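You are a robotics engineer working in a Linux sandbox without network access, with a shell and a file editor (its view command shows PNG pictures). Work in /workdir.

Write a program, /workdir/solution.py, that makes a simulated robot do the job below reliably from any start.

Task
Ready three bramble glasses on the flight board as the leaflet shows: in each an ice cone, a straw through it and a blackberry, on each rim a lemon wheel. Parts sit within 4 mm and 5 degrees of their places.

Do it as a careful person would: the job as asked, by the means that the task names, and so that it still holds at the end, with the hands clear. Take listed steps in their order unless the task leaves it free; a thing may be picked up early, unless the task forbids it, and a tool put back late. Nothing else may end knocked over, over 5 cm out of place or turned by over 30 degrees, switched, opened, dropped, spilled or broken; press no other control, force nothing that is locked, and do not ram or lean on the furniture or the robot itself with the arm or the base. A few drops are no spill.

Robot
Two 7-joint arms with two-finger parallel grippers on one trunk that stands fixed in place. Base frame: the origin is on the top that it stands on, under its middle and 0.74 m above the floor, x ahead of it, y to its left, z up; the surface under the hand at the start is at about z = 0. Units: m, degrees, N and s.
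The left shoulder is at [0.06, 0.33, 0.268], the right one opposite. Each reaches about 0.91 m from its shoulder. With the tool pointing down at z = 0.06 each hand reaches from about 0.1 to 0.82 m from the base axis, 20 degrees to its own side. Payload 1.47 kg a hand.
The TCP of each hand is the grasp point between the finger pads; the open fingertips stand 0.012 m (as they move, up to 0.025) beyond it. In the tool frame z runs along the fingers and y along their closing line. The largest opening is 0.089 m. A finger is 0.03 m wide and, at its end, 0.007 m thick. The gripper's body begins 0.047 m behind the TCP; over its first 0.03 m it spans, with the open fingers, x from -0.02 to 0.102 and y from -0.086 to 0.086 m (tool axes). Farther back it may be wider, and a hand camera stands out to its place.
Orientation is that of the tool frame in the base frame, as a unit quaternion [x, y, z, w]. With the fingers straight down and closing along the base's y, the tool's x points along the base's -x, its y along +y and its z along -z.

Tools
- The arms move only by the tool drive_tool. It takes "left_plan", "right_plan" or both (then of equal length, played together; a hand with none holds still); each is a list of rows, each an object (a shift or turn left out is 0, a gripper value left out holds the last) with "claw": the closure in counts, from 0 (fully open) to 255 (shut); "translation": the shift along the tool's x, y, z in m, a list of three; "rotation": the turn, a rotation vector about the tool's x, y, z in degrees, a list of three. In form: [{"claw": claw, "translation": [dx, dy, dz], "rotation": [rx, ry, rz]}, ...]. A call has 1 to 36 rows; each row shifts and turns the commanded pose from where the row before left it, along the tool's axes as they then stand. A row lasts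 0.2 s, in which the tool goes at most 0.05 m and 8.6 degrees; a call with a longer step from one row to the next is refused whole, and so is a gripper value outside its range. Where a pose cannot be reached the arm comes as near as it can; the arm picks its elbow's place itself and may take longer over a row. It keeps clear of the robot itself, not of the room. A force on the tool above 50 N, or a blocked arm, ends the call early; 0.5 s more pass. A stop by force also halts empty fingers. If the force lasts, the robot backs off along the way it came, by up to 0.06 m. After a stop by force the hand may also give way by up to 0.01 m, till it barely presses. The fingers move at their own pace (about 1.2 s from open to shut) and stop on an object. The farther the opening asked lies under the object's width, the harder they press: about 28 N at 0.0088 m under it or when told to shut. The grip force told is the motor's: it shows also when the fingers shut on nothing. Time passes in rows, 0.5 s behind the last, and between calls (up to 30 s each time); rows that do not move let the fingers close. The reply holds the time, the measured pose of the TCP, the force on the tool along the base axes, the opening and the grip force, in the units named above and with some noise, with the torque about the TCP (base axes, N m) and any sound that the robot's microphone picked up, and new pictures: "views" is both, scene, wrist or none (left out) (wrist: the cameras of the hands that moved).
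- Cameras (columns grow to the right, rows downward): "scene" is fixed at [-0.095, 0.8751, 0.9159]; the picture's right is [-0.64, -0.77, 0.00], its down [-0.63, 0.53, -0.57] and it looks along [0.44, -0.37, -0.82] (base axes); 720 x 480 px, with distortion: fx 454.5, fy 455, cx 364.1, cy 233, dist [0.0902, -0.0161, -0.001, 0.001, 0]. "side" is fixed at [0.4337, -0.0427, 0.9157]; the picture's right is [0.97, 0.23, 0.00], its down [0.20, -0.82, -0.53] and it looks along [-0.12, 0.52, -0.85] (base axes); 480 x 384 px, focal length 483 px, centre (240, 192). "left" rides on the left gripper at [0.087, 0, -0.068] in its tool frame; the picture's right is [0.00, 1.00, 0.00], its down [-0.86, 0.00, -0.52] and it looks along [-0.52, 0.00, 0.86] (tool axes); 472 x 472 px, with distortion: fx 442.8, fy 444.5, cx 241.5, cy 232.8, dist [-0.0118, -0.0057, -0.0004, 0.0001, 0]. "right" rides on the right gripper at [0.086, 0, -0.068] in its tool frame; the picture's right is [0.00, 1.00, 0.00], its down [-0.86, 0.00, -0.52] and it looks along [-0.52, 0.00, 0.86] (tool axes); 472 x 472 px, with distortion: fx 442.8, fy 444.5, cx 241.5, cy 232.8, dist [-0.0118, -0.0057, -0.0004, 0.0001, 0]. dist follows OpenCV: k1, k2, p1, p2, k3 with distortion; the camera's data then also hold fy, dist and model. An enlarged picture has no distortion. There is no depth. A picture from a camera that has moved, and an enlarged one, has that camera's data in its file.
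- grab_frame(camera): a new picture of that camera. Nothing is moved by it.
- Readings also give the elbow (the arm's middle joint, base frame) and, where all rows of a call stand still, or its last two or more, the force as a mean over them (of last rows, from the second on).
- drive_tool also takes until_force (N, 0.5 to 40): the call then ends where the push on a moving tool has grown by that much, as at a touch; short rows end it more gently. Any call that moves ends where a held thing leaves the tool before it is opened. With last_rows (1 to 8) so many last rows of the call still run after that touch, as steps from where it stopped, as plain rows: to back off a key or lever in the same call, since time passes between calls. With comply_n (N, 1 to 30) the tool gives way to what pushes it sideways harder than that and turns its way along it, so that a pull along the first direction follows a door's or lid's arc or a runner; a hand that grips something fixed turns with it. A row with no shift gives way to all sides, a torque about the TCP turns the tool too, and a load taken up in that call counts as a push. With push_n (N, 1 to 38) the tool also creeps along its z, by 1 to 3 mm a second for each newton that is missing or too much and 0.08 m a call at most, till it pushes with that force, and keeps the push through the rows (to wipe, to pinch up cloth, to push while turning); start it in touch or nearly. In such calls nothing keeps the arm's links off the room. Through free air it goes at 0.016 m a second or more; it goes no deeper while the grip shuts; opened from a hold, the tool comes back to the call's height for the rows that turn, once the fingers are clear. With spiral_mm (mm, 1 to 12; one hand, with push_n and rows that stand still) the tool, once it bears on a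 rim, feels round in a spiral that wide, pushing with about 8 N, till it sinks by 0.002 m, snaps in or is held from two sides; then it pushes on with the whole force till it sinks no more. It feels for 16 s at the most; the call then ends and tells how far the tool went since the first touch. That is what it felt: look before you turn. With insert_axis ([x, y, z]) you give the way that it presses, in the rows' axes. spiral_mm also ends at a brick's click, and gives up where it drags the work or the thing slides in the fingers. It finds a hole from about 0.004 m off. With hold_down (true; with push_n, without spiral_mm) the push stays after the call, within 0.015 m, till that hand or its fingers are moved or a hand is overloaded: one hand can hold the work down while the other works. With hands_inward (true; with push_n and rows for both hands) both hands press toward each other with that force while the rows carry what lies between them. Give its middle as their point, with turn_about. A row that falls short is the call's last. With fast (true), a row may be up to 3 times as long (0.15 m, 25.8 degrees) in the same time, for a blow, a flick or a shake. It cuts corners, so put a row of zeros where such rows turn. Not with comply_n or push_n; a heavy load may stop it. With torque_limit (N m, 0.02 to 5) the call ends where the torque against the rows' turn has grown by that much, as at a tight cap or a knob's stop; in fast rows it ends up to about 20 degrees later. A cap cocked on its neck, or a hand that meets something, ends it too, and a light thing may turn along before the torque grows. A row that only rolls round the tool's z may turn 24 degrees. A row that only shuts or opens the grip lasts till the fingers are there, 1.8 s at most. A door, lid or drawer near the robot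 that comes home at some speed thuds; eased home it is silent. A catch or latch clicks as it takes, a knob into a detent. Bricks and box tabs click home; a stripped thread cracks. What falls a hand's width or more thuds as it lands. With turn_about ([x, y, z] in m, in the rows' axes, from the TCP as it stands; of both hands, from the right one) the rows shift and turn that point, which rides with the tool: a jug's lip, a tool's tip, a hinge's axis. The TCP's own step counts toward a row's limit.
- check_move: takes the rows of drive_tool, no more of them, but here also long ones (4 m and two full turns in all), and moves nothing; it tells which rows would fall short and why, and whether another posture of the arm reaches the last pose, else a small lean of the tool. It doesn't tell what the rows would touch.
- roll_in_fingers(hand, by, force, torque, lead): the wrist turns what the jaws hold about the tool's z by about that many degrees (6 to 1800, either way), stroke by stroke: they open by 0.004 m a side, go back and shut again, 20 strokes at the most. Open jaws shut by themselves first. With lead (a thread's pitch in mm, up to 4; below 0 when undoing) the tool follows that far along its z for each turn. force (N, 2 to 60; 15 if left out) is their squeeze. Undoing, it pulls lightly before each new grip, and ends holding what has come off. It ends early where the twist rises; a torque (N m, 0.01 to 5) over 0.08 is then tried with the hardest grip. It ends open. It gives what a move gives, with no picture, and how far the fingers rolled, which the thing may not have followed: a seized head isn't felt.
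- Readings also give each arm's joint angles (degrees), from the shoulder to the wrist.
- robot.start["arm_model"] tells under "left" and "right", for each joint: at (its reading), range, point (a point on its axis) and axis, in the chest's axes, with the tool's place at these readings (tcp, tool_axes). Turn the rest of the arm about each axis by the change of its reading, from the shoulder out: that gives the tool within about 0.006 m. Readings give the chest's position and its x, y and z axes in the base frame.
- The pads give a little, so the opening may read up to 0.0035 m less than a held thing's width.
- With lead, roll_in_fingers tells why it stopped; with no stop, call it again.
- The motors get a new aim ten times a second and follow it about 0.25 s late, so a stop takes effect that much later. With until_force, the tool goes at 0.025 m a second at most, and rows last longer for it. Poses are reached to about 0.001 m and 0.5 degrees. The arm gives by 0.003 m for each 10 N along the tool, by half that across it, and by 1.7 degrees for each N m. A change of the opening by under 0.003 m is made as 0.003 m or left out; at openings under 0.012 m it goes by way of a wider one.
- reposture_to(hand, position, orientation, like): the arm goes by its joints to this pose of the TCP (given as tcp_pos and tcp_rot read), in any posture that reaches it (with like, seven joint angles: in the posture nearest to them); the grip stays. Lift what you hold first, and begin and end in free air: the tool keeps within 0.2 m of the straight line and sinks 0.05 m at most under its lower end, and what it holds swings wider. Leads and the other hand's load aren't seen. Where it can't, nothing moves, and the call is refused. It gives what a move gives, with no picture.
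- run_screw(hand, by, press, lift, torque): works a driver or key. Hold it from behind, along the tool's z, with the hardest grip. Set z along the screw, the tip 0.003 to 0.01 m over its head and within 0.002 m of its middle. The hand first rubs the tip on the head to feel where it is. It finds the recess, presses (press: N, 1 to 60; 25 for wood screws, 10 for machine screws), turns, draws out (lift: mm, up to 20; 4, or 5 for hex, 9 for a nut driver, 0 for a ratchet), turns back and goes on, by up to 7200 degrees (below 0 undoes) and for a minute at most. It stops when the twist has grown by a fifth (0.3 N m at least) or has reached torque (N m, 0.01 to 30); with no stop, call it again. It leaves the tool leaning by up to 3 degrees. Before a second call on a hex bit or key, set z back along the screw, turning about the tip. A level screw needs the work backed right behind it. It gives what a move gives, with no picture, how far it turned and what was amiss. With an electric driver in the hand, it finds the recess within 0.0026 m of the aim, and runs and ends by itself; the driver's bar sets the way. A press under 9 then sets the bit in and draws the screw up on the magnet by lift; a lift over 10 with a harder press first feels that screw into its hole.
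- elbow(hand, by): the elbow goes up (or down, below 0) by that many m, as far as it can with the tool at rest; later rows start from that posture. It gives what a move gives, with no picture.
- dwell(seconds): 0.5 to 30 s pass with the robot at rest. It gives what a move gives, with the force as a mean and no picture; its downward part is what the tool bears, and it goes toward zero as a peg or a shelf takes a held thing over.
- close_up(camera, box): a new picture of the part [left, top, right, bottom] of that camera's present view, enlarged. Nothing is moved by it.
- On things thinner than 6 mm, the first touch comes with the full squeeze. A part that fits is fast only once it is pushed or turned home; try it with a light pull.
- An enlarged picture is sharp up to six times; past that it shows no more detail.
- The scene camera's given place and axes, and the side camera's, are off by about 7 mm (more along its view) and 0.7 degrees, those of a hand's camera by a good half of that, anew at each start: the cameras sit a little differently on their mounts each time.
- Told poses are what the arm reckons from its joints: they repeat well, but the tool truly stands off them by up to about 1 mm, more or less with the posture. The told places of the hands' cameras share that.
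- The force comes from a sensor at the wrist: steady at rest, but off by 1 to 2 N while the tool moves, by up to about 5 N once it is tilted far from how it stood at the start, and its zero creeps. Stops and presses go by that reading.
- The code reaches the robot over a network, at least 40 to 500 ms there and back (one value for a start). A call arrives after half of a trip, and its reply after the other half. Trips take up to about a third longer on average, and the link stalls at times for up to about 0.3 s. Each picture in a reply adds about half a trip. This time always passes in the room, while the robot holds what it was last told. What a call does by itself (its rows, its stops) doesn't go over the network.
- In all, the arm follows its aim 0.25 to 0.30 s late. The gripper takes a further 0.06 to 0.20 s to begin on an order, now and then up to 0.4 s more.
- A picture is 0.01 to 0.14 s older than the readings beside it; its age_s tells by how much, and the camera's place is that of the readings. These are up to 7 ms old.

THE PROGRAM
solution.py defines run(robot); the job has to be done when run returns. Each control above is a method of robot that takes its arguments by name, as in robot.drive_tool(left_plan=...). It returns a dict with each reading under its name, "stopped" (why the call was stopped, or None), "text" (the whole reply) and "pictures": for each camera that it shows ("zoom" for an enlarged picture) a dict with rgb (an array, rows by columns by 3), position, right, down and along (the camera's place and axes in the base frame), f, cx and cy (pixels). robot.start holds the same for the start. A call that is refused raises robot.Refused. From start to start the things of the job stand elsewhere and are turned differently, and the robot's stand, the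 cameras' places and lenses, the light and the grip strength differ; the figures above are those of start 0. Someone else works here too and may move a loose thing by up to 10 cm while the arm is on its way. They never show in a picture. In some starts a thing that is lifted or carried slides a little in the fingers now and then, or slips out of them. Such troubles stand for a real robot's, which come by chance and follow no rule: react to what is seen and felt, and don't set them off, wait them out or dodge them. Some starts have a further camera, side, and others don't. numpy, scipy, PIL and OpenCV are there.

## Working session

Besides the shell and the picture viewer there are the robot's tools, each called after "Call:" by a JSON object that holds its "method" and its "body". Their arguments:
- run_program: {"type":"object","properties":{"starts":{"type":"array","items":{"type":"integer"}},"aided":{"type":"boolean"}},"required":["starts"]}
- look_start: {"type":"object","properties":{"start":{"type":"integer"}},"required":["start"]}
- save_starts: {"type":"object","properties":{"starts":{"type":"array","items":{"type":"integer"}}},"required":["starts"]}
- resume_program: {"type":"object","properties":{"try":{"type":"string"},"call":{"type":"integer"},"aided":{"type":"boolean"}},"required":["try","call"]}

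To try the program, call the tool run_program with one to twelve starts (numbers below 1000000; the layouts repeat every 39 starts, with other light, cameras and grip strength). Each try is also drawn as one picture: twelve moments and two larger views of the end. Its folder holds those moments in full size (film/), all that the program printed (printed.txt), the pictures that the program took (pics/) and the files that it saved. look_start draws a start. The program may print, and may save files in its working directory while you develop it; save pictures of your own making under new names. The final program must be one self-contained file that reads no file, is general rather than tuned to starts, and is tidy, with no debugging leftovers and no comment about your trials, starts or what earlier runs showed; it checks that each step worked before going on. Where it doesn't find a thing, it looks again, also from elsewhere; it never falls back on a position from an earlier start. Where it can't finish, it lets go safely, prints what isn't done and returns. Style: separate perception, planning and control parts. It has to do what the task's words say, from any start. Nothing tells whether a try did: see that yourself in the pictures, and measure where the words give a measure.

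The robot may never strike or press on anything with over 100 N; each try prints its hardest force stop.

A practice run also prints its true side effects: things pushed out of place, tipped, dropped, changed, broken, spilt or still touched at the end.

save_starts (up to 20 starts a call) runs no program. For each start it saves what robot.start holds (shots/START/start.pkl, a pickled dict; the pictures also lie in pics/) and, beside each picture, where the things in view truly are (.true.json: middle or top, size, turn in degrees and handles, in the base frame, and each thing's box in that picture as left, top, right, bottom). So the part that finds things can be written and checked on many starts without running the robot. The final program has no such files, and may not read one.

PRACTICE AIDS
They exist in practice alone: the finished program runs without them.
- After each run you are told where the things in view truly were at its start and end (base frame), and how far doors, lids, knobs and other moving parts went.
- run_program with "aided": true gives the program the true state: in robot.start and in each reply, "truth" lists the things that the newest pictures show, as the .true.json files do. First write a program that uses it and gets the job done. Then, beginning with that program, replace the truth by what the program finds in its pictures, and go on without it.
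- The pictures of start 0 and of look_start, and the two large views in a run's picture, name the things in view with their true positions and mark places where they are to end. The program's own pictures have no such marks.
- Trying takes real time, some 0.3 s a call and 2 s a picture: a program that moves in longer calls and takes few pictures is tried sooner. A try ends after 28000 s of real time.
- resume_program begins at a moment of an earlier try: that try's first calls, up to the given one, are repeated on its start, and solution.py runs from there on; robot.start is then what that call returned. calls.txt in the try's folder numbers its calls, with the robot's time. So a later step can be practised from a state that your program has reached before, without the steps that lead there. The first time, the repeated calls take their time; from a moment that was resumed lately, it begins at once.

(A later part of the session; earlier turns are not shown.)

```bash
cd /workdir && cat parts/50_job.py
```

```text
# ======================================================================================
# The job: getting to know the table
# ======================================================================================

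TABLE = ((-0.05, -0.55), (0.68, 1.08))      # corners of the stretch that is searched
LEAST_BOARD_SCORE = 0.6


class Scout:
    """Looks round with the hand camera and keeps the scene up to date."""

    def __init__(self, arm):
        self.arm, self.hand, self.scene, self.room = arm, arm.hand, arm.scene, arm.scene.room
        self.oriented = False       # whether the camera's errors are known

    def survey(self):
        scene, camera = self.scene, self.hand.camera
        views = self.find_wall() + self.sweep()
        learn_wood(camera, views)
        self.room.measure(views)
        scene.set_board(Part(BOARD, self.find_board(views, Grid(*TABLE, 0.004), LEAST_BOARD_SCORE)))
        glasses = [Part(GLASS, standing(place))
                   for score, place in search(GLASS, views, Grid(*TABLE), GLASS.stock_height, 0.005)[:3] if score > 0.3]
        round_board = self.look_round_board()
        calibrate(camera, views + round_board, [scene.board] + glasses, scene.hiding)
        for kind in KINDS:
            guesses = find_standing(kind, views, Grid(*TABLE), self.room)
            self.take_stock(kind, [part.pos for part in guesses])
        self.bound_clutter()
        for glass in scene.stocked(GLASS)[:1]:
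            close = self.look_twice(at_height(glass.pos, GLASS_HEIGHT), 0.2)
            calibrate(camera, views + round_board + close, [scene.board] + scene.stocked(GLASS), scene.hiding)
        self.oriented = True

    def bound_clutter(self):
        """Where the job's things are laid out, nothing else stands."""
        places = [part.pos for part in self.scene.stock if part.upright] + [station.seat for station in self.scene.stations]
        self.room.clutter_y = min(self.room.clutter_y, *(place[1] - 0.06 for place in places))

    def orient(self):
        """Gets to know this camera by what the other one has found, unless it is known already."""
        if self.oriented:
            return
        scene, views = self.scene, self.look_round_board()
        views += self.look_twice(at_height(scene.board.pos, RIM_HEIGHT), 0.24)
        if not views:
            raise NoWay
        learn_wood(self.hand.camera, views)
        calibrate(self.hand.camera, views, [scene.board] + scene.placed(GLASS), scene.hiding)
        self.oriented = True

    def find_wall(self):
        """Looks to the left, farther and farther, till the table is seen to end."""
        centres, radii = arm_balls(self.hand.side, self.hand.posture[None], hand_balls(self.hand.opening))
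        self.room.wall_y = max(self.room.wall_y, (centres[0, :, 1] + radii).max() + 0.015)
        views = []
        for _ in range(4):
            before = self.room.wall_y
            views.append(self.arm.look_at((0.3, min(before + 0.12, 0.9), 0), (0.55, 0.6), (0.55, 0.7)))
            learn_wood(self.hand.camera, views)
            self.room.measure(views)
            if self.room.wall_y < before + 0.03:
                break
        return views

    def spots(self, pitch):
        """Places all over the stretch of table where the job's things may be, in the order of a sweep."""
        xs = np.linspace(0.18, 0.42, round(0.24 / pitch) + 1)
        ys = self.room.wall_y - 0.16 - np.arange(0, 0.73, pitch)
        return [np.array([x, y, 0.0]) for row, y in enumerate(ys) for x in xs[::(-1) ** row]]

    def sweep(self, distance=0.48):
        views = []
        for spot in self.spots(0.24):
            with suppress(Setback):
                views.append(self.arm.look_at(spot, (distance, distance + 0.06)))
        return views

    def find_board(self, views, grid, least_score):
        for distance in (0.42, 0.54, None):
            score, pose = search_board(views, grid) if views else (0, None)
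            if score > least_score:
                return pose
            if distance:
                views = self.sweep(distance)
        raise Missing(BOARD)

    def find_board_again(self):
        """Looks near where the board was. What stands on it by now hides much of it."""
        board = self.scene.board
        views = self.look_twice(board.pos, 0.5)
        found = self.find_board(views, Grid(board.pos[:2] - 0.32, board.pos[:2] + 0.32, 0.004), 0.55 * LEAST_BOARD_SCORE)
        found = standing(found.pos, board.pose.yaw + wrap(found.yaw - board.pose.yaw, np.pi))
        views += self.look_twice(found.pos, 0.4)
        fit = fit_standing(Part(BOARD, found), [view.among(self.scene.hiding(board)) for view in views], 0.005)
        if not fit.confirms(BOARD):
            raise Missing(BOARD)
        self.scene.move_board(fit.pose)

    def look_round_board(self):
        """Views of the board from several sides and heights."""
        middle = (self.scene.board.pos + self.scene.stations[-1].seat) / 2
        outward, views = bearing(middle - SHOULDER[self.hand.side]), []
        for turn, height, lean in ((-110, 0.22, 0), (0, 0.22, 0), (110, 0.22, 0), (45, 0.14, -20), (-45, 0.3, -20)):
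            stands = [Stand(tool_axes(outward + np.radians(turn + off), np.radians(lean)), [middle + (height + up) * UP],
                            cost=abs(off) / 30 + 10 * up) for off in (0, -20, 20, -40, 40) for up in (0, 0.05, 0.1)]
            with suppress(Setback):
                self.arm.go_to_best(stands)
                views.append(self.hand.view())
        return views

    def look_twice(self, spot, distance, slants=(0.3, 0.15, 0.5), sides=(None, None)):
        """Views of the spot from two sides, or as many as the arm can get."""
        views = []
        for side in sides:
            with suppress(Setback):
                views.append(self.arm.look_at(spot, distance * np.array([1, 1.2, 1.45]), slants, side, *views))
        return views

    def take_stock(self, kind, guesses, fallen=False):
        """Finds the parts of this kind that are not on the board, looking at the guessed places first.

        What does not show plainly from two sides is looked at again, and counts only if nothing better turns up."""
        scene, sure, doubtful, visited = self.scene, [], [], []
        wanted, spots = len(scene.stations) - len(scene.placed(kind)), guesses + self.spots(0.18)

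        def new(place, parts=(), places=()):
            return all(level_distance(place, other) > APART[kind] for other in [part.pos for part in parts] + list(places))

        while spots and len(sure) < wanted:
            spot = spots.pop(0)
            if not new(spot, sure, visited):
                continue
            visited.append(spot)
            views = self.look_twice(at_height(spot, kind.stock_height), 0.33, (0.3, 0.15, 0.5, 0.7, 0.9))
            around = spot[:2] - 0.2, spot[:2] + 0.2
            for part in find_loose(kind, views, Grid(*around), self.room):
                if not new(part.pos, sure + scene.placed(kind)):
                    continue
                if plain_in_all(part, views):
                    sure.append(part)
                elif new(part.pos, places=scene.empty_places):
                    doubtful.insert(0, part)
                    spots.insert(0, part.pos)
            if fallen and views and len(sure) < wanted:
                for part in find_fallen(kind, views, Grid(*around, 0.004), self.room):
                    if len(sure) < wanted and new(part.pos, sure + scene.placed(kind)) and self.examine(part):
                        (sure if new(part.pos, sure, scene.empty_places) else doubtful).insert(0, part)
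        for part in doubtful:
            sure += [part] * new(part.pos, sure)
        scene.stock = [part for part in scene.stock if part.kind is not kind] + sure[:wanted]

    def examine(self, part):
        """Measures a fallen part from close by; tells whether it is really there."""
        slants, sides = (0.45, 0.3, 0.15), (None, None)
        if part.kind is WHEEL and not part.lying:
            slants, sides = (0.8, 0.6, 0.45), part.pose.yaw + np.array([1, -1]) * np.pi / 2
        views = self.look_twice(part.pos, 0.17 + 0.8 * part.kind.height, slants, sides)
        if len(views) < 2:
            return False
        fit = fit_fallen(part, [view.among(self.scene.hiding(part)) for view in views])
        part.pose = with_slot(fit.pose, views) if part.kind is WHEEL else fit.pose
        return fit.shown > 0.5 and fit.quality > least_fallen_quality(part)

    def inspect(self, station, kinds):
        """Measures these parts of the station from two sides, and from farther off if one does not show.

        Heights are counted from the glass's rim. Returns the parts that were not seen."""
        scene, glass = self.scene, station.parts[GLASS]
        unseen = [station.parts[kind] for kind in kinds]
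        side = scene.yaw + kinds[-1].bearing
        sides = (side - 1.1, side + 1.1) if kinds[-1].offset else (None, None)
        for distance, slants in ((0.22, (0.45, 0.3, 0.6)), (0.28, (0.3, 0.15, 0.7))):
            views = self.look_twice(at_height(station.seat, 0.11), distance, slants, sides)

            def measured(fit_of, part):
                return fit_of(part, [view.among(scene.hiding(part)) for view in views], 0.003)

            board = measured(fit_standing, scene.board) if GLASS in kinds else None
            if board and board.confirms(BOARD):
                scene.see_board(board.pose)
            rim = measured(fit_freely, glass)
            if not rim.confirms(GLASS):
                continue
            level = 0.0 if glass in unseen else GLASS.final_height - rim.pose.pos[2]
            glass.pose = rim.pose.shifted(level * UP)
            for part in list(unseen):
                fit = rim if part is glass else measured(fit_freely, part)
                if fit.confirms(part.kind):
                    part.pose = fit.pose.shifted(level * UP)
                    unseen.remove(part)
            if not unseen:
                break
        return unseen


# ======================================================================================
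# The job: taking a part and putting it in its place
# ======================================================================================

class Handler:
    """Takes parts up and puts them down, looking and feeling at each stage."""

    def __init__(self, arm):
        self.arm, self.hand, self.scene = arm, arm.hand, arm.scene
        self.load = None        # the held part
        self.held = None        # its pose in the tool frame
        self.grip = None        # how it is held
        self.origin = None      # its pose before it was taken
        self.skews = []         # how far sideways of the jaws' middle the camera has seen gripped cones

    def hover(self, tool, height):
        self.hand.settle_at(tool.pos + height * UP, tool.rot)

    def sight(self, part, spread, view):
        """Measures where a resting part stands; tells whether the view has shown it.

        A flat line of sight tells little of the distance, so a small change of that is not believed."""
        slant = view.slant(part.pose.apply(part.kind.height / 2 * UP))
        if part.kind is GLASS and slant > STEEP_ENOUGH:
            return False
        others = self.scene.hiding(part) + ([self.load] if self.load else [])
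        fit = fit_standing(part, [view.among(others)], spread)
        if fit.refutes(part.kind):
            raise Missing(part.kind, part)
        if not fit.confirms(part.kind):
            return False
        if part is self.scene.board:
            self.scene.see_board(fit.pose)
        else:
            shift, toward = fit.pose.pos - part.pos, heading(bearing(view.eye().pos - part.pos))
            doubt = ramp(slant, 0.7, 0.95) * (part.kind is not STRAW and np.linalg.norm(shift) < 0.007)
            part.pose = fit.pose.shifted(-doubt * (shift @ toward) * toward)
        return True

    def sight_load(self, view):
        """Measures how the held part sits in the fingers now."""
        load = self.load
        load.pose = view.tool @ self.held
        fit = fit_held(load, view.among(self.scene.hiding(load)))
        if fit.confirms(load.kind):
            load.pose, self.held = fit.pose, view.tool.inverse() @ fit.pose
        elif not self.hand.holds(self.grip):
            raise Dropped

    def close(self, grip):
        """Closes the fingers; tells whether they hold something of the right width."""
        if grip.asks:
            self.hand.close_on(grip.asks, grip.squeeze)
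        else:
            self.hand.close_gently(*grip.holds, grip.squeeze)
        return self.hand.holds(grip)

    def approach(self, part, stands):
        """Brings the open fingers round the part from the first stand that can be reached; returns that grasp.

        For a lying part they feel for the ground, and come back by as much as they will lengthen in closing."""
        hand, grip = self.hand, grip_of(part)
        hand.set_opening(grip.wide)
        grasp, seen = self.arm.travel(stands).note, part.lying
        for rise in grip.rises:
            self.hover(part.pose @ grasp, rise)
            seen |= self.sight(part, 0.0015 if seen else 0.003, hand.view())
        if not seen:
            raise Missing(part.kind, part)
        tool = part.pose @ grasp
        self.hover(tool, grip.rises[-1])
        growth = (fingertip_reach(grip.wide) - fingertip_reach(np.mean(grip.holds))) * tool.rot[2, 2]
        if hand.feel_toward(tool.pos - 0.002 * UP * (part.lying and part.kind is STRAW), 3):
            if hand.pos[2] > tool.pos[2] + (0.01 if part.lying else 0.004):
                raise Missing(part.kind, part)
            hand.move(hand.pos + (0.0005 + growth) * UP, speed=0.02)
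        return grasp

    def feel_flats(self, cone, space):
        """A cone's flats do not show in pictures, but the jaws close farthest where they lie on two of them."""
        hand, grip, turns, widths = self.hand, GRIPS[CONE], [], []
        grasp = self.approach(cone, plan_feel(cone, space, hand.posture))
        for turn in (np.arange(6) - 2.5) / 6 * CONE_FLAT:
            tool = Pose(cone.pos, rot_z(turn) @ cone.pose.rot) @ grasp
            hand.move(tool.pos, tool.rot)
            if not self.close(grip):
                raise Missing(CONE, cone)
            turns.append(turn + rotvec_of(hand.rot @ tool.rot.T)[2])
            widths.append(hand.opening + 2 * CONE_TAPER * (hand.pos[2] - tool.pos[2]))
            hand.set_opening(grip.loose)
        flat = flat_of(np.array(turns), np.array(widths), np.arccos(-grasp.rot[2, 2]))
        cone.pose, cone.felt = Pose(cone.pos, rot_z(flat) @ cone.pose.rot), True
        hand.move(hand.pos + grip.rises[0] * UP, (cone.pose @ grasp).rot, 0.1)

    def take(self, part, target, obstacles):
        """Picks the part up in such a way that it can be brought to the target."""
        hand, kind, grip = self.hand, part.kind, grip_of(part)
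        spaces = [replace(self.arm.space(), posts=posts) for posts in obstacles]
< truncated lines 295-444 >
...d(tool.pos, 3):
            hand.settle_finely(tool.pos, tool.rot, tool.rot[:, 1])
            tool = Pose(hand.pos, tool.rot)
            if self.close(CONE_TIP):
                self.learn_skew(cone, hand.view())
        self.let_go(CONE_TIP.loose, CONE_TIP.rises[0])
        return replace(stand, note=tool)

    def learn_skew(self, cone, view):
        """The jaws centre what they hold, so a cone in them tells how far the camera's reckoning is off sideways."""
        fit = fit_gripped(cone, view)
        if fit.confirms(CONE):
            self.skews.append(view.tool.inverse().apply(fit.pose.apply(CONE_HEIGHT / 2 * UP))[1])

    @property
    def skew(self):
        return np.median(self.skews) if self.skews else 0.0


# ======================================================================================
# The job: its steps, their checks, and what is done after a setback
# ======================================================================================

CLOSE_ENOUGH = {GLASS: 0.0045, CONE: 0.002, STRAW: 0.0035, WHEEL: 0.003, BERRY: 0.002}


class Worker:
    """One arm, with its ways to look and to handle."""

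    def __init__(self, hand, other, scene):
        self.hand, self.arm = hand, Arm(hand, other, scene)
        self.scout, self.handler = Scout(self.arm), Handler(self.arm)

    def effort(self, part, target, obstacles, other):
        """How hard it would be to bring the part to its target past these obstacles, with the other worker parked."""
        space = self.arm.space(other_posture=other.arm.parking[0].posture)
        options = plan_pick(part, target, *(replace(space, posts=posts) for posts in obstacles), self.hand.posture)
        return options[0].cost + 10 * part.baffled.count(self.hand.side) if options else np.inf


class Job:
    ATTEMPTS = 12               # at one step, its checks included
    EASY, CHANGE = 2.5, 1.0     # efforts: of a step that is not worth a change of arms, and of such a change

    def __init__(self, robot):
        rig, self.scene = Rig(robot), Scene()
        left, right = Hand(rig, "left"), Hand(rig, "right")
        self.workers = Worker(left, right, self.scene), Worker(right, left, self.scene)
        self.worker, self.idle = self.workers       # one is at work, the other is parked
        self.attempts = Counter()

    def run(self):
        self.idle.arm.park()
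        self.worker.scout.survey()
        self.scene.direction = min((0.0, np.pi), key=self.garnish_effort)
        self.work()
        self.review()
        self.work()

    def garnish_effort(self, direction):
        """How hard the garnish would be to place with the leaflet's long axis in this direction."""
        scene = self.scene
        total, yaw = 0.0, scene.board.pose.yaw + direction
        for kind, station in product((WHEEL, BERRY), scene.stations):
            part = self.choose(kind, station)
            if part is None:
                continue
            built = [Part(k, Target(k, s.seat, yaw).poses()[0]).posts() for s in scene.stations
                     for k in KINDS[:KINDS.index(kind)] if s is not station or k not in (GLASS, CONE)]
            posts = np.vstack(built + [p.posts() for p in scene.stocked(WHEEL) + scene.stocked(BERRY) if p is not part])
            total += min(30, self.least_effort(part, Target(kind, station.seat, yaw), (posts, posts)))
        return total

    def least_effort(self, part, target, obstacles):
        return min(worker.effort(part, target, obstacles, other) for worker, other in (self.workers, self.workers[::-1]))

    def choose(self, kind, station):
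        """The nearest part in stock; one that has fallen or is hard to get at waits till the last."""
        return min(self.scene.stocked(kind), default=None,
                   key=lambda part: (len(part.baffled) // 2, not part.upright, level_distance(part.pos, station.seat)))

    def next_step(self):
        return next(((kind, station) for kind, station in product(KINDS, self.scene.stations)
                     if station.awaits(kind) and self.attempts[kind, station] < self.ATTEMPTS), None)

    def work(self):
        """Always works at the first step, in the leaflet's order, that has not been seen to be done."""
        for kind, station in iter(self.next_step, None):
            self.attempts[kind, station] += 1
            part = station.parts.get(kind) or self.choose(kind, station)
            try:
                if part is None:
                    self.search(kind, [])
                    self.attempts[kind, station] += 0 if self.scene.stocked(kind) else self.ATTEMPTS // 2
                elif kind in station.parts and self.check(part, station):
                    part.checked = True
                elif self.attempts[kind, station] < self.ATTEMPTS:
                    self.bring(part, station)
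            except Setback as setback:
                self.recover(setback, part, station)

    def change_arms(self):
        self.worker.arm.park()
        self.worker, self.idle = self.idle, self.worker

    def assign(self, part, target, obstacles):
        """Gives the work to the arm that has it easiest; tells whether one of them can do it at all."""
        effort = self.worker.effort(part, target, obstacles, self.idle)
        if effort > self.EASY and self.idle.effort(part, target, obstacles, self.worker) + self.CHANGE < effort:
            self.change_arms()
        elif effort == np.inf:
            return False
        self.worker.scout.orient()
        return True

    def bring(self, part, station):
        """Takes the part to its place; or to a clearing, if it needs a new grip before it can go there."""
        target, obstacles = self.scene.target(part.kind, station), self.scene.obstacles(part, station)
        troubles = len(part.baffled) + part.misses * (part.kind is BERRY)
        direct = (part.kind is STRAW or not part.lying) and troubles % 4 < 2
        if direct and self.assign(part, target, obstacles):
            self.worker.handler.take(part, target, obstacles)
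            stand = self.worker.handler.put(station)
            if part.kind is GLASS:
                self.true_glass(station, stand)
        elif direct and part.kind is STRAW:
            raise NoWay
        else:
            self.relocate(part, target, obstacles)

    def relocate(self, part, target, obstacles):
        """A straw can only be laid down, so it is laid such that it can be brought to the target from there."""
        spots, passing = self.scene.clearing(part), (obstacles[0], self.scene.posts([part]))
        if part.kind is STRAW:
            spots.poses = [pose for pose in spots.poses
                           if self.least_effort(Part(STRAW, pose), target, obstacles) < 3 * self.EASY]
        if not self.assign(part, spots, passing):
            raise NoWay
        self.worker.handler.take(part, spots, passing)
        self.worker.handler.set_down(spots)
        part.baffled, part.misses = [], 0
        if part.kind is WHEEL:      # it may have rolled
            self.worker.scout.examine(part)

    def check(self, part, station):
        """Measures a placed part and does its fine work; tells whether it can stay where it is."""
        kind = part.kind
        if part in self.worker.scout.inspect(station, [CONE, kind] if kind in (STRAW, BERRY) else [kind]):
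            raise Missing(kind, part)
        if kind is BERRY:
            self.let_berry_down(station)
            return True
        shift, angle = self.scene.misfit(part, station)
        allowed = CLOSE_ENOUGH[kind] + 0.0002 * max(self.attempts[kind, station] - 2, 0)
        good = np.linalg.norm(shift) < allowed and angle < 1.4 * ANGLE_TOLERANCE
        if good and kind is STRAW and BERRY not in station.parts:
            self.true_cone(station)
        return good

    def true_glass(self, station, stand):
        """A glass has a few millimetres of play in its seat, and all that is put in it would share its error."""
        for _ in range(3):
            unseen = self.worker.scout.inspect(station, [GLASS])
            error, tilt = self.scene.misfit(station.parts[GLASS], station)
            if unseen or tilt > ANGLE_TOLERANCE / 2 or not 0.001 < np.linalg.norm(error[:2]) < CLOSE_ENOUGH[GLASS]:
                return
            stand = self.worker.handler.shift_glass(-0.8 * at_height(error, 0), stand)

    def true_cone(self, station):
        """A berry's height hangs on the cone's place, to a fraction of a millimetre."""
        for _ in range(4):
            error = at_height(self.scene.misfit(station.parts[CONE], station)[0], 0)
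            if abs(error @ heading(self.scene.yaw + BERRY.bearing)) < 0.0005 and np.linalg.norm(error) < 0.0012:
                return
            self.worker.handler.shift_cone(station, -error)
            self.worker.scout.inspect(station, [STRAW, CONE])

    def let_berry_down(self, station):
        """Draws the cone away from a berry that sits too high; by a pair of flats that is clear of the lemon wheel.

        A berry cannot be raised again, so the first and least exact draw stops short."""
        turn, pinch = CONE_FLAT, None
        for _ in range(6):
            excess = self.scene.misfit(station.parts[BERRY], station)[0][2]
            if excess < CLOSE_ENOUGH[BERRY]:
                return
            sink = excess - (0.0007 if pinch else 0.9 * CLOSE_ENOUGH[BERRY])
            shift = sink / WEDGE_RATIO / np.cos(turn) * heading(self.scene.yaw + BERRY.bearing + np.pi + turn)
            try:
                pinch = self.worker.handler.shift_cone(station, shift, pinch)
            except NoWay:
                if turn > CONE_FLAT:
                    raise
                turn, pinch = 2 * CONE_FLAT, None
                continue
            if station.parts[BERRY] in self.worker.scout.inspect(station, [CONE, BERRY]):
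                return

    def recover(self, setback, part, station):
        """Deals with a setback, and with those that come up in doing so."""
        for _ in range(4):
            try:
                self.free_hand(isinstance(setback, Dropped))
                if isinstance(setback, NoWay) and part:
                    self.try_otherwise(part)
                elif isinstance(setback, Missing) and setback.part is not part:
                    self.find_station_again(station)
                elif isinstance(setback, (Missing, Dropped)) and part:
                    self.find_again(part, isinstance(setback, Missing))
                return
            except Setback as latest:
                setback = latest
        if self.worker.handler.load:
            raise setback

    def free_hand(self, dropped):
        handler, hand = self.worker.handler, self.worker.hand
        if handler.load and not dropped:
            handler.put_back()
            return
        if handler.load:
            handler.load.pose = hand.pose @ handler.held
        handler.let_go(max(hand.opening + 0.01 * (dropped or hand.squeeze > 0.3), 0.016), 0.03)

    def try_otherwise(self, part):
        """After an arm has found no way: the other arm is to try, and a lying straw by its other end."""
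        part.baffled.append(self.worker.hand.side)
        if part.kind is STRAW and part.lying:
            part.pose = Pose(part.pos, part.pose.rot @ rot_x(np.pi))
        elif part in self.scene.placed():
            self.change_arms()
            self.worker.scout.orient()

    def find_station_again(self, station):
        """What was to receive a part is not where it was: it may have been pushed, or the board may have been moved."""
        scout, kinds = self.worker.scout, [kind for kind in (GLASS, CONE) if kind in station.parts]
        if kinds and not scout.inspect(station, kinds):
            return
        scout.find_board_again()
        for part in scout.inspect(station, kinds) if kinds else []:
            self.scene.forget(part)

    def find_again(self, part, missed):
        """Looks for a part where it was last believed to be, and back along the way it was carried."""
        origin = self.worker.handler.origin
        guesses = [part.pos]
        if part in self.scene.stock:
            self.scene.empty_places.append(part.pos)
        elif origin:
            guesses += [origin.pos, (origin.pos + part.pos) / 2]
        self.scene.forget(part)
        self.search(part.kind, guesses)
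        for found in self.scene.stocked(part.kind):
            if level_distance(found.pos, part.pos) < 0.005:
                found.misses = part.misses + missed

    def search(self, kind, guesses):
        """Takes stock anew, first with the arm that overlooks the job's side of the table."""
        for worker in self.workers:
            if worker is not self.worker:
                self.change_arms()
            worker.scout.orient()
            worker.scout.take_stock(kind, guesses + [part.pos for part in self.scene.stocked(kind)], fallen=True)
            worker.scout.bound_clutter()
            if self.scene.stocked(kind):
                return

    def review(self):
        """Looks at each finished glass once more, in case later work has disturbed it."""
        for station in self.scene.stations:
            kinds = [kind for kind in (CONE, STRAW, WHEEL) if kind in station.parts]
            unseen = self.worker.scout.inspect(station, kinds) if kinds else []
            for part in (station.parts[kind] for kind in kinds):
                part.checked &= part not in unseen and self.within_tolerance(part, station)

    def within_tolerance(self, part, station):
        shift, angle = self.scene.misfit(part, station)
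        return np.linalg.norm(shift) < TOLERANCE and (part.kind is BERRY or angle < 1.4 * ANGLE_TOLERANCE)

    def withdraw(self):
        """Lets go of what is still held, and takes the hand away."""
        with suppress(Setback):
            if self.worker.handler.load:
                self.worker.handler.abandon()
        with suppress(Setback):
            self.worker.arm.park()

    def undone(self):
        """What is not done, in words."""
        if not self.scene.stations:
            return ["everything"]
        lines = []
        for (number, station), kind in product(enumerate(self.scene.stations, 1), KINDS):
            part = station.parts.get(kind)
            if part is None:
                lines.append(f"the {kind.name} of seat {number} is missing")
            elif not part.checked or not self.within_tolerance(part, station):
                lines.append(f"the {kind.name} of seat {number} is not seen to be in its place")
        return lines


def run(robot):
    job = Job(robot)
    try:
        job.run()
    except Exception as error:      # whatever it is, the hand must not be left holding something
        print(f"Stopped early: {error}.")
    job.withdraw()
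    undone = job.undone()
    print(f"Not done: {'; '.join(undone)}." if undone else "All three glasses are ready.")
```

```bash
cd /workdir && sed -n 290,450p parts/50_job.py
```

```text
    def take(self, part, target, obstacles):
        """Picks the part up in such a way that it can be brought to the target."""
        hand, kind, grip = self.hand, part.kind, grip_of(part)
        spaces = [replace(self.arm.space(), posts=posts) for posts in obstacles]
        if kind is CONE and part.upright and not part.felt:
            self.feel_flats(part, spaces[0])
        self.approach(part, plan_pick(part, target, *spaces, hand.posture))
        if not self.close(grip):
            raise Missing(kind, part)
        pose = part.pose
        if part.upright:
            view = hand.view().among(self.scene.hiding(part))
            fit = fit_gripped(part, view)
            pose = fit.pose if fit.confirms(kind) else pose
            if kind is CONE:
                self.learn_skew(part, view)
        self.scene.forget(part)
        self.load, self.grip, self.origin, self.held = part, grip, part.pose, hand.pose.inverse() @ pose
        hand.move(hand.pos + grip.rises[0] * UP, speed=0.1)
        self.sight_load(hand.view())

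    def put(self, station):
        """Puts the load in its place; returns the stand, noted with the tool's pose at the release.

        If the load slips out over that, it may well have fallen into place."""
        part, kind = self.load, self.load.kind
        stands = self.scene.target(kind, station).stands(self.held.inverse())
        stand = self.arm.go_to_best(stands, self.grip.loose, station.receivers(kind), part)

        def place():
            return min(self.scene.target(kind, station).poses(), key=lambda pose: np.linalg.norm(pose.rot - stand.note.rot))

        with suppress(Dropped):
            self.insert(station.base(kind), lambda: self.scene.target(kind, station).release(place(), self.held.inverse()))
        part.pose, station.parts[kind] = place(), part
        return replace(stand, note=self.let_go(self.grip.loose, 0.07))

    def insert(self, base, goal):
        """Brings the load down into or onto its base. `goal` gives the tool's pose there, by the newest measures."""
        hand, kind, descents = self.hand, self.load.kind, self.grip.descents
        for trial in (0, 0.0015, -0.0015):
            view = hand.view()
            self.sight_load(view)
            self.sight(base, 0.0025, view)
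            self.hover(goal(), descents[-1])
            view = hand.view()
            self.sight_load(view)
            if kind is not GLASS:
                self.sight(base, 0.001, view)
            if self.lower(goal().shifted(trial * grip_axes(view.tool)[0])):
                return
            hand.move(at_height(hand.pos, goal().pos[2] + descents[0]), speed=0.1)
        raise Setback(f"a {kind.name} does not go into its place")

    def lower(self, tool):
        """Lowers the load from just over its place till it rests; tells whether it has gone all the way."""
        hand, kind = self.hand, self.load.kind
        self.hover(tool, GRIPS[kind].descents[-1])
        if kind is GLASS:
            return self.seat_glass(tool)
        if kind is BERRY:
            hand.feel_toward(tool.pos + 0.001 * UP, 3, 0.015)
            if hand.pos[2] < tool.pos[2] + 0.004:
                hand.settle_finely(tool.pos, tool.rot, tool.rot[:, 1])
            return hand.pos[2] < tool.pos[2] + 0.004
        if not hand.feel_toward(tool.pos - 0.006 * UP, 3, 0.015) and kind is CONE:
            return False
        if kind is CONE and hand.pos[2] < tool.pos[2] + 0.006:
            hand.settle_at(at_height(tool.pos, hand.pos[2] + 0.0003), tool.rot, 0.02)
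        return hand.pos[2] < tool.pos[2] + 0.006

    def seat_glass(self, tool):
        """A carried glass hangs a little askew, so its foot may land on the seat's edge; then it is moved off that."""
        hand, aim, (along, across) = self.hand, tool.pos, grip_axes(tool)
        seated, step = aim[2] + 0.004, 0.0
        for _ in range(9):
            if not hand.feel_toward(aim - 0.006 * UP, 3, 0.015):
                break
            if hand.pos[2] < seated:
                return True
            seated = max(seated, hand.pos[2] - 0.005)
            side = hand.bearing_side(hand.pos[2] - BOARD_TOP)
            step = -np.sign(side @ along) * (0.0025 if step * (side @ along) <= 0 else 0.0014)
            aim = aim + step * along - 0.0008 * (side @ across) * across
            hand.move(at_height(aim, hand.pos[2]), speed=0.02)
        return False

    def let_go(self, opening, rise):
        """Opens the fingers and draws back; returns the tool's pose at the release."""
        self.hand.set_opening(opening)
        self.load, released = None, self.hand.pose
        self.hand.move(released.pos + rise * UP, speed=0.1)
        return released

    def set_down(self, spots):
        """Stands the load on one of the spots, where it counts as stock again."""
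        hand, part, grip = self.hand, self.load, self.grip
        part.pose = hand.pose @ self.held
        pose = self.arm.go_to_best(spots.stands(self.held.inverse()), grip.loose, load=part).note
        self.sight_load(hand.view())
        tool = pose @ self.held.inverse()
        self.hover(tool, grip.rises[-1])
        hand.feel_toward(tool.pos - 0.0015 * UP, 3)
        part.pose = pose
        self.scene.stock.append(part)
        self.let_go(grip.loose, grip.rises[0])

    def put_back(self):
        """Sets the load down where it came from, or else on the bare table."""
        try:
            self.set_down(Spots(self.load.kind, [self.origin]))
        except NoWay:
            self.set_down(self.scene.clearing(self.load))

    def abandon(self):
        """The last resort: lowers the load till it touches something, and lets go."""
        self.hand.feel_toward(at_height(self.hand.pos, 0.025), 3)
        self.let_go(self.grip.wide, 0.1)

    def shift_glass(self, shift, earlier):
        """Takes a seated glass again just as it was let go from the earlier stand, and moves it by `shift`."""
        hand, grip, tool = self.hand, GRIPS[GLASS], earlier.note
        self.arm.travel([earlier])
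        self.hover(tool, grip.rises[-1])
        if not hand.feel_toward(tool.pos, 3):
            hand.settle_at(tool.pos, tool.rot, 0.02)
            if self.close(grip):
                with suppress(Dropped):
                    hand.move(tool.pos + 0.0015 * UP, speed=0.02)
                    hand.settle_finely(tool.pos + 0.0015 * UP + shift, tool.rot, unit(shift))
                    hand.feel_toward(hand.pos - 0.004 * UP, 3, 0.015)
        return replace(earlier, note=self.let_go(grip.loose, 0.07))

    def shift_cone(self, station, shift, earlier=None):
        """Pinches a cone's top with the jaws' middle off by `shift`, so that they draw it there; returns the stand.

        The arm repeats itself better than the camera measures, so a shift can go on from an earlier one's stand."""
        hand, cone = self.hand, station.parts[CONE]
        hand.set_opening(CONE_TIP.wide + 2 * np.linalg.norm(shift))
        if earlier:
            stand, tool = self.arm.travel([earlier]), earlier.note.shifted(shift)
            self.hover(tool, CONE_TIP.rises[-1])
        else:
            close_by = [part for part in station.parts.values() if part.kind is not STRAW]
            stand = self.arm.go_to_best(cone_tip_stands(cone, bearing(shift)), without=close_by)
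            grasp = standing(cone.pos).inverse() @ Pose(stand.path[-1], stand.rot)
            self.hover(standing(cone.pos) @ grasp, CONE_TIP.rises[-1])
            view, glass = hand.view(), station.parts[GLASS]
            if not self.sight(cone, 0.001, view):       # the straw hides it; so it is reckoned from the glass
                before = glass.pos
                self.sight(glass, 0.001, view)
                cone.pose = cone.pose.shifted(glass.pos - before)
            tool = standing(cone.pos + shift - self.skew * stand.rot[:, 1]) @ grasp
        if not hand.feel_toward(tool.pos, 3):
            hand.settle_finely(tool.pos, tool.rot, tool.rot[:, 1])
            tool = Pose(hand.pos, tool.rot)
            if self.close(CONE_TIP):
                self.learn_skew(cone, hand.view())
        self.let_go(CONE_TIP.loose, CONE_TIP.rises[0])
        return replace(stand, note=tool)
```

```bash
cd /workdir && cat parts/35_handling.py parts/26_scene.py
```

```text
@dataclass(frozen=True)
class Grip:
    """How the fingers take a kind of part."""
    height: float       # of the point that the pads cover, in the part's frame
    bite: float         # how far the fingertips reach past that point
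    wide: float         # the opening on the way in
    asks: tuple         # the openings to ask for, one after the other, till the squeeze is enough
    squeeze: float      # in N
    holds: tuple        # the least and the greatest opening at which the fingers rest on the part
    loose: float        # the opening that lets go
    rises: tuple        # over the pick, from where the hand looks at the part: first and last
    descents: tuple     # over the place, likewise
    leans: tuple        # in degrees, the preferred one first
    aside: float = 0.0  # leaning fingers shift by this times the lean's sine, to keep their lower corners high


GRIPS = {
    GLASS: Grip(0.032, 0.012, FULL_OPENING, (0.07,), 10, (0.075, 0.084), FULL_OPENING, (0.11, 0.04), (0.11, 0.015),
                (0, -15, -30, 15, -42, 30)),
    CONE: Grip(0.040, 0.013, 0.05, (0.0,), 10, (0.022, 0.036), 0.036, (0.11, 0.035), (0.1, 0.012),
               (0, -15, 15, -30, 30)),
    STRAW: Grip(0.065, 0.015, 0.026, (0.0052, 0.0045, 0.0045, 0.0045), 2, (0.005, 0.0075), 0.016, (0.085, 0.04),
                (0.135, 0.108), (0, 15, -15)),
    WHEEL: Grip(0.0055, 0.0, 0.024, (0.007,) + (0.0063,) * 6, 1.2, (0.0064, 0.009), 0.014, (0.09, 0.028), (0.06, 0.028),
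                (0, -15, 15, -30, 30, 45, -45)),
    BERRY: Grip(0.0, 0.004, 0.036, (), 0.72, (0.0165, 0.0229), 0.026, (0.09, 0.028), (0.06, 0.012),
                (0, -15, 15, -30, 30, 45, -45), aside=0.014),
}
LYING_GRIPS = {
    **GRIPS,
    GLASS: replace(GRIPS[GLASS], height=0.026, bite=0.006, holds=(0.073, 0.084), leans=(40, 30, -55, -70)),
    CONE: replace(GRIPS[CONE], height=0.025, bite=0.008, wide=0.06, holds=(0.022, 0.044), loose=0.052,
                  leans=(40, 30, -55, -70)),
    STRAW: replace(GRIPS[STRAW], height=0.06, bite=0.012, leans=(0, -15, 15, -35, -50, -60, -70, 30, 45, -90, 90, -110)),
    WHEEL: Grip(0.0, 0.0015, 0.0575, (), 1.0, (0.039, 0.0445), 0.052, (0.09, 0.028), (), (35, 40, 30), aside=-0.0223),
}   # a lying wheel is taken by its rind, between the fingers' lower corners
WHEEL_ROLLS = np.radians(sorted(range(-165, 181, 15), key=abs))
CONE_TIP = Grip(0.046, 0.0015, 0.029, (0.018,), 5, (0.02, 0.027), 0.029, (0.085, 0.015), (), (0, -15, 15, -30, 30, -45, 45))


def grip_of(part):
    return (LYING_GRIPS if part.lying else GRIPS)[part.kind]


def grasp_of(grip, turn, lean):
    """The tool's pose in the part's frame."""
    rot = tool_axes(turn, lean)
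    offset = [-grip.aside * np.sin(lean), 0, grip.bite - fingertip_reach(np.mean(grip.holds))]
    return Pose(grip.height * UP + rot @ offset, rot)


def like_turns(kind):
    """Turns about its own z after which a part of this kind is the same as before."""
    step = {WHEEL: np.pi, BERRY: np.pi, CONE: CONE_FLAT}.get(kind, np.radians(15))
    return step * np.arange(round(2 * np.pi / step))


def cone_lead(yaw):
    return CONE_LEAD * heading(yaw + BERRY.bearing + CONE_FLAT / 2)


@dataclass
class Target:
    """Where a part is to go: in the glass with this axis, the leaflet's long axis lying at the bearing `yaw`."""
    kind: Kind
    axis: np.ndarray
    yaw: float

    def poses(self):
        """A berry slides to the middle of the cone's flat that it falls on, so one flat is to face its place."""
        kind, direction = self.kind, self.yaw + (BERRY if self.kind is CONE else self.kind).bearing
        pos = at_height(self.axis, kind.final_height) + kind.offset * heading(direction)
        if kind is BERRY:
            return [Pose(pos, rot_z(direction + turn) @ rot_x(roll))       # it rolls as it falls, so any roll will do
                    for roll in np.radians([0, -15, 15, -30, 30, -45, 45, -60, 60]) for turn in (np.pi / 2, -np.pi / 2)]
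        return [standing(pos, direction + turn) for turn in like_turns(kind)]

    def release(self, pose, grasp):
        """The tool's pose at which the part is let go.

        The fingers do not fit between cone and glass: they come as low as they can, and a berry drops the last bit."""
        tool = pose @ grasp
        if self.kind is not BERRY:
            return tool
        grip, margin, cone_margin = GRIPS[BERRY], 0.0018, 0.0005
        outline = ([(x, 0) for x in np.linspace(-0.015, 0.015, 13)]
                   + [(x, back) for x in (-0.015, 0.015) for back in np.linspace(0, 0.02, 11)])
        points = tool.apply([[x, side * y, fingertip_reach(grip.holds[1]) - back] for x, back in outline
                             for y in (grip.holds[1] / 2 - 0.001, grip.loose / 2 + 0.008) for side in (-1, 1)])
        radii, cone_radii = (np.linalg.norm((points - axis)[:, :2], axis=1)
                             for axis in (self.axis, self.axis + cone_lead(self.yaw)))
        flank = np.interp(cone_radii - cone_margin, [CONE_TOP_RADIUS, CONE_FOOT_RADIUS],
                          CONE.final_height + CONE_SOLID[[-1, 0], 2])
        floor = np.where(radii > RIM_RADIUS - LIP_RADIUS - margin, RIM_HEIGHT + margin, flank)
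        return tool.shifted((floor - points[:, 2]).max() * UP)

    def stands(self, grasp):
        stands = []
        for pose in self.poses():
            if (pose @ grasp).rot[2, 2] < (-0.3 if self.kind is STRAW else -0.6):
                tool = self.release(pose, grasp)
                drop = tool.pos[2] - (pose @ grasp).pos[2]
                cost = 200 * max(drop - 0.025, 0) + 4 * max(tool.rot[2, 0] - 0.1, 0) * (self.kind is STRAW)
                stands.append(Stand(tool.rot, [tool.pos + GRIPS[self.kind].descents[0] * UP, tool.pos], cost, note=pose))
        return stands


@dataclass
class Spots:
    """Poses in which a part may be set down for the time being; the more upright, the better."""
    kind: Kind
    poses: list

    def stands(self, grasp):
        tools = [pose @ grasp for pose in self.poses]
        return [Stand(tool.rot, [tool.pos + GRIPS[self.kind].rises[0] * UP, tool.pos], 2 * pose.tilt, note=pose)
                for pose, tool in zip(self.poses, tools) if tool.rot[2, 2] < -0.3 and abs(tool.rot[2, 1]) < 0.2]


def upright_grasps(part, in_passing=False):
    """For each lean of the fingers, the grasps that the part's symmetry allows.

    A berry is taken by its ends; if it is only to be set down elsewhere, any way will do."""
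    grip, turns = GRIPS[part.kind], like_turns(part.kind) + np.pi / 2 * (part.kind is BERRY)
    leans = grip.leans
    if part.kind is BERRY and in_passing:
        turns, leans = like_turns(GLASS), leans + (60, -60)
    return [[grasp_of(grip, turn, lean) for turn in turns] for lean in np.radians(leans)]


def fallen_grasps(part):
    """Grasps from the side of the part's top, with the closing line level and the fingertips just clear of the ground.

    A wheel can be gripped from any side, and then be rolled upright step by step.
    A straw that is gripped squarely can only be laid elsewhere, and is taken near its middle for that."""
    kind, grip, grasps = part.kind, grip_of(part), []
    ground = part.pose.apply(SOLIDS[kind])[:, 2].min() + 0.0008
    corners = [[x, 0, fingertip_reach(np.mean(grip.holds))] for x in (-0.015, 0.015)]
    if kind is WHEEL:
        rolls, leans, turn = WHEEL_ROLLS, grip.leans if part.lying else [0], np.pi / 2 * part.lying
    else:
        rolls, leans, turn = [0.0], grip.leans, bearing(part.pose.rot[2])
    for roll, lean, side in product(rolls, np.radians(leans), (0, np.pi)):
        how = replace(grip, height=0.015) if abs(lean) > 1.3 else grip
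        tool = Pose(part.pos, part.pose.rot @ rot_y(roll)) @ grasp_of(how, turn + side, lean)
        if tool.rot[2, 2] < -0.45 and (abs(tool.rot[2, 1]) < 0.15 or not part.lying):
            grasps.append([part.pose.inverse() @ tool.shifted(max(ground - tool.apply(corners)[:, 2].min(), 0) * UP)])
    return grasps


def pick_stands(part, grasps):
    tools = [part.pose @ grasp for grasp in grasps]
    return [Stand(tool.rot, [tool.pos + GRIPS[part.kind].rises[0] * UP, tool.pos], note=grasp)
            for grasp, tool in zip(grasps, tools)]


def plan_pick(part, target, pick_space, place_space, now):
    """Stands to take the part from, such that it can be brought to the target afterwards; the best first.

    After a miss, another one comes first."""
    grip, options = grip_of(part), []
    choices = upright_grasps(part, isinstance(target, Spots)) if part.upright else fallen_grasps(part)
    for rank, grasps in enumerate(choices):
        penalty = 0.2 * rank
        if len(options) > part.misses and options[0].cost < penalty + 1.2:
            break
        picks = best_stands(pick_space, pick_stands(part, grasps), hand_balls(grip.wide), now)
        if not picks:
            continue
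        places = best_stands(place_space, target.stands(picks[0].note), hand_balls(grip.loose), picks[0].posture, count=1)
        options += [replace(pick, cost=pick.cost + place.cost + penalty) for pick in picks for place in places]
        options.sort(key=lambda stand: stand.cost)
    first = part.misses % max(len(options), 1)
    return options[first:] + options[:first]


def plan_feel(cone, space, now):
    """Stands from which the hand can grip a cone and turn to and fro round it; the more upright, the better it feels."""
    balls = hand_balls(GRIPS[CONE].wide)
    balls = np.vstack([np.c_[balls[:, :3] @ rot_z(turn * CONE_FLAT), balls[:, 3]] for turn in (-0.4, 0.4)])
    stands = [replace(stand, cost=10 * stand.note.rot[2, 0] ** 2)
              for grasps in upright_grasps(cone) for stand in pick_stands(cone, grasps)]
    return best_stands(space, stands, balls, now)


def cone_tip_stands(cone, direction):
    """Stands to pinch a cone's top from, round its straw, with the jaws closing along this bearing."""
    frame, stands = standing(at_height(cone.pos, CONE.final_height), direction), []
    for turn in (np.pi / 2, -np.pi / 2):
        for rank, lean in enumerate(np.radians(CONE_TIP.leans)):
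            tool = frame @ grasp_of(CONE_TIP, turn, lean)
            stands.append(Stand(tool.rot, [tool.pos + CONE_TIP.rises[0] * UP, tool.pos], cost=0.3 * rank))
    return stands


def plan_parking(space, now, busy):
    """Stands that keep an arm high, near its shoulder, and as far as can be from the space over the busy places."""
    side, hand, outward = space.side, hand_balls(FULL_OPENING), np.sign(SHOULDER[space.side][1])
    q = np.concatenate([postures(side, SHOULDER[side] + radius * heading(angle) + rise * UP, tool_axes(angle + turn))[::3]
                        for angle in outward * np.radians([75, 50, 25, 10, 0]) for radius in (0.3, 0.24)
                        for rise in (0.1, 0.2) for turn in np.arange(4) * np.pi / 2])
    gap = space.gap(q, hand)
    q, gap = q[gap > 0], gap[gap > 0]
    centres, radii = arm_balls(side, q, hand)
    leeway = np.mean([np.minimum(post_gaps(centres, radii, np.array([[*place[:2], 0, 0.55]])), 0.3) for place in busy], 0)
    cost = awkwardness(side, q, now) + tightness(gap) - 15 * leeway
    return [Stand(None, [], posture=q[k]) for k in np.argsort(cost)[:40:5]]


def look_stands(point, distances, slants, turns, toward=None):
    """Stands from which the camera looks at the point, standing off the vertical by `slants` toward `turns`."""
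    stands = []
    for rank, distance in enumerate(distances):
        for slant in slants:
            for turn in turns:
                rot = tool_axes(turn, slant - CAMERA_SLANT)
                along = rot @ [-np.sin(CAMERA_SLANT), 0, np.cos(CAMERA_SLANT)]
                place = point - distance * along - rot @ CAMERA_IN_TOOL
                cost = 0.5 * rank + 2 * abs(slant - slants[0]) + (0 if toward is None else 2 - 2 * np.cos(turn - toward))
                stands.append(Stand(rot, [place], cost))
    return stands


class Station:
    """One seat of the board, with the parts that have been put there."""

    def __init__(self, board, index):
        self.board, self.index, self.parts = board, index, {}

    @property
    def seat(self):
        return self.board.pose.apply([self.index * SEAT_PITCH, 0, 0])

    def awaits(self, kind):
        """Whether a part of this kind is still to be placed or checked, has its support, and supports nothing."""
        return (not (kind in self.parts and self.parts[kind].checked) and all(k in self.parts for k in RESTS_ON[kind])
                and not any(kind in RESTS_ON[k] for k in self.parts))

    def base(self, kind):
        """The part that receives one of this kind."""
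        return self.board if kind is GLASS else self.parts[CONE if kind is STRAW else GLASS]

    def receivers(self, kind):
        """What the fingers may come close to when they work on a part of this kind here."""
        return [self.parts.get(GLASS), self.parts.get(CONE) if kind in (STRAW, BERRY) else None]

    def axis(self, kind):
        """A point on the axis round which a part of this kind is placed."""
        return self.seat if kind is GLASS else self.base(kind).pos


class Scene:
    """What is believed about the room and the job's things."""

    def __init__(self):
        self.room = Room()
        self.board = None
        self.board_moved = False
        self.direction = 0.0    # the leaflet's long axis, from the board's; the board looks the same from both ends
        self.stations = []
        self.stock = []         # the parts that are not on the board
        self.empty_places = []  # where a part was believed to be, and was not

    def set_board(self, board):
        self.board = board
        self.stations = sorted((Station(board, index) for index in (-1, 0, 1)),
                               key=lambda station: level_distance(station.seat, SHOULDER["left"]))

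    def see_board(self, pose):
        """The first views of the bare board are more exact than any later ones, as long as it stays where it was."""
        if self.board_moved or level_distance(pose.pos, self.board.pos) > 0.003 or abs(wrap(pose.yaw - self.board.pose.yaw)) > 0.02:
            self.move_board(pose)

    def move_board(self, pose):
        """The board was found elsewhere; what stands on it has gone along."""
        change, self.board_moved = pose @ self.board.pose.inverse(), True
        for part in self.placed() + [self.board]:
            part.pose = change @ part.pose

    @property
    def yaw(self):
        return self.board.pose.yaw + self.direction

    def target(self, kind, station):
        """Where a part of this kind is wanted now.

        A falling berry wedges the cone aside, and can be let down but not raised: till it is in, the cone leads."""
        axis = station.axis(kind)
        if kind is CONE and BERRY not in station.parts:
            axis = axis + cone_lead(self.yaw)
        elif kind is GLASS:
            axis = axis - GLASS_LAG * heading(self.yaw + BERRY.bearing)
        return Target(kind, axis, self.yaw)

    def misfit(self, part, station):
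        """How far a placed part is from its place, as a shift and as an angle."""
        place = self.target(part.kind, station).poses()[0]
        turn = abs(wrap(part.pose.yaw - place.yaw, np.pi)) if part.kind is WHEEL else 0.0
        return part.pos - place.pos, max(part.pose.tilt, turn)

    def placed(self, kind=None):
        return [part for station in self.stations for part in station.parts.values() if kind in (None, part.kind)]

    def stocked(self, kind):
        return [part for part in self.stock if part.kind is kind]

    def hiding(self, part):
        """The placed parts that can hide this one. A glass's wall bends the light too much for what is inside it."""
        return [other for other in self.placed()
                if other is not part and (other.kind is not GLASS or part.kind in (BOARD, CONE, BERRY))]

    def forget(self, part):
        """The part is no longer where it was; nor is what rested on it."""
        self.stock = [other for other in self.stock if other is not part]
        for station in self.stations:
            if station.parts.get(part.kind) is part:
                station.parts = {kind: other for kind, other in station.parts.items()
                                 if part.kind not in (kind, *RESTS_ON[kind])}

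    def posts(self, without=()):
        parts = self.stock + self.placed() + [self.board]
        return np.vstack([np.zeros((0, 4))] + [part.posts() for part in parts if part and part not in without])

    def obstacles(self, part, station):
        """The posts to keep clear of in taking the part, and those in putting it in its place at the station."""
        placing = self.posts([part] + station.receivers(part.kind))
        return placing if level_distance(part.pos, station.seat) < RIM_RADIUS + 0.005 else self.posts([part]), placing

    def clearing(self, part):
        """A few roomy places on the bare table where the part could stand, or a straw lie."""
        places, posts, chosen = self.room.clearings(), self.posts([part]), []
        leeway = (np.linalg.norm(places[:, None] - posts[:, :2], axis=2) - posts[:, 2]).min(1)
        reach = np.linalg.norm(places - SHOULDER["left"][:2], axis=1)
        merit = np.minimum(np.minimum(leeway, self.room.wall_y - places[:, 1]), 0.16) - 0.3 * np.abs(reach - 0.42)
        for k in np.argsort(-merit):
            roomy = leeway[k] > 0.04 + part.kind.height / 2
            if roomy and len(chosen) < 6 and all(level_distance(places[k], other) > 0.08 for other in chosen):
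                chosen.append(places[k])
        tilts = {WHEEL: WHEEL_ROLLS, STRAW: [np.pi / 2]}.get(part.kind, [0.0])
        height = STRAW_RADIUS if part.kind is STRAW else part.kind.height / 2
        return Spots(part.kind, [Pose(at_height(place, height), rot_z(yaw) @ rot_y(tilt))
                                 for place, yaw, tilt in product(chosen, np.arange(8) * np.pi / 4, tilts)])
```

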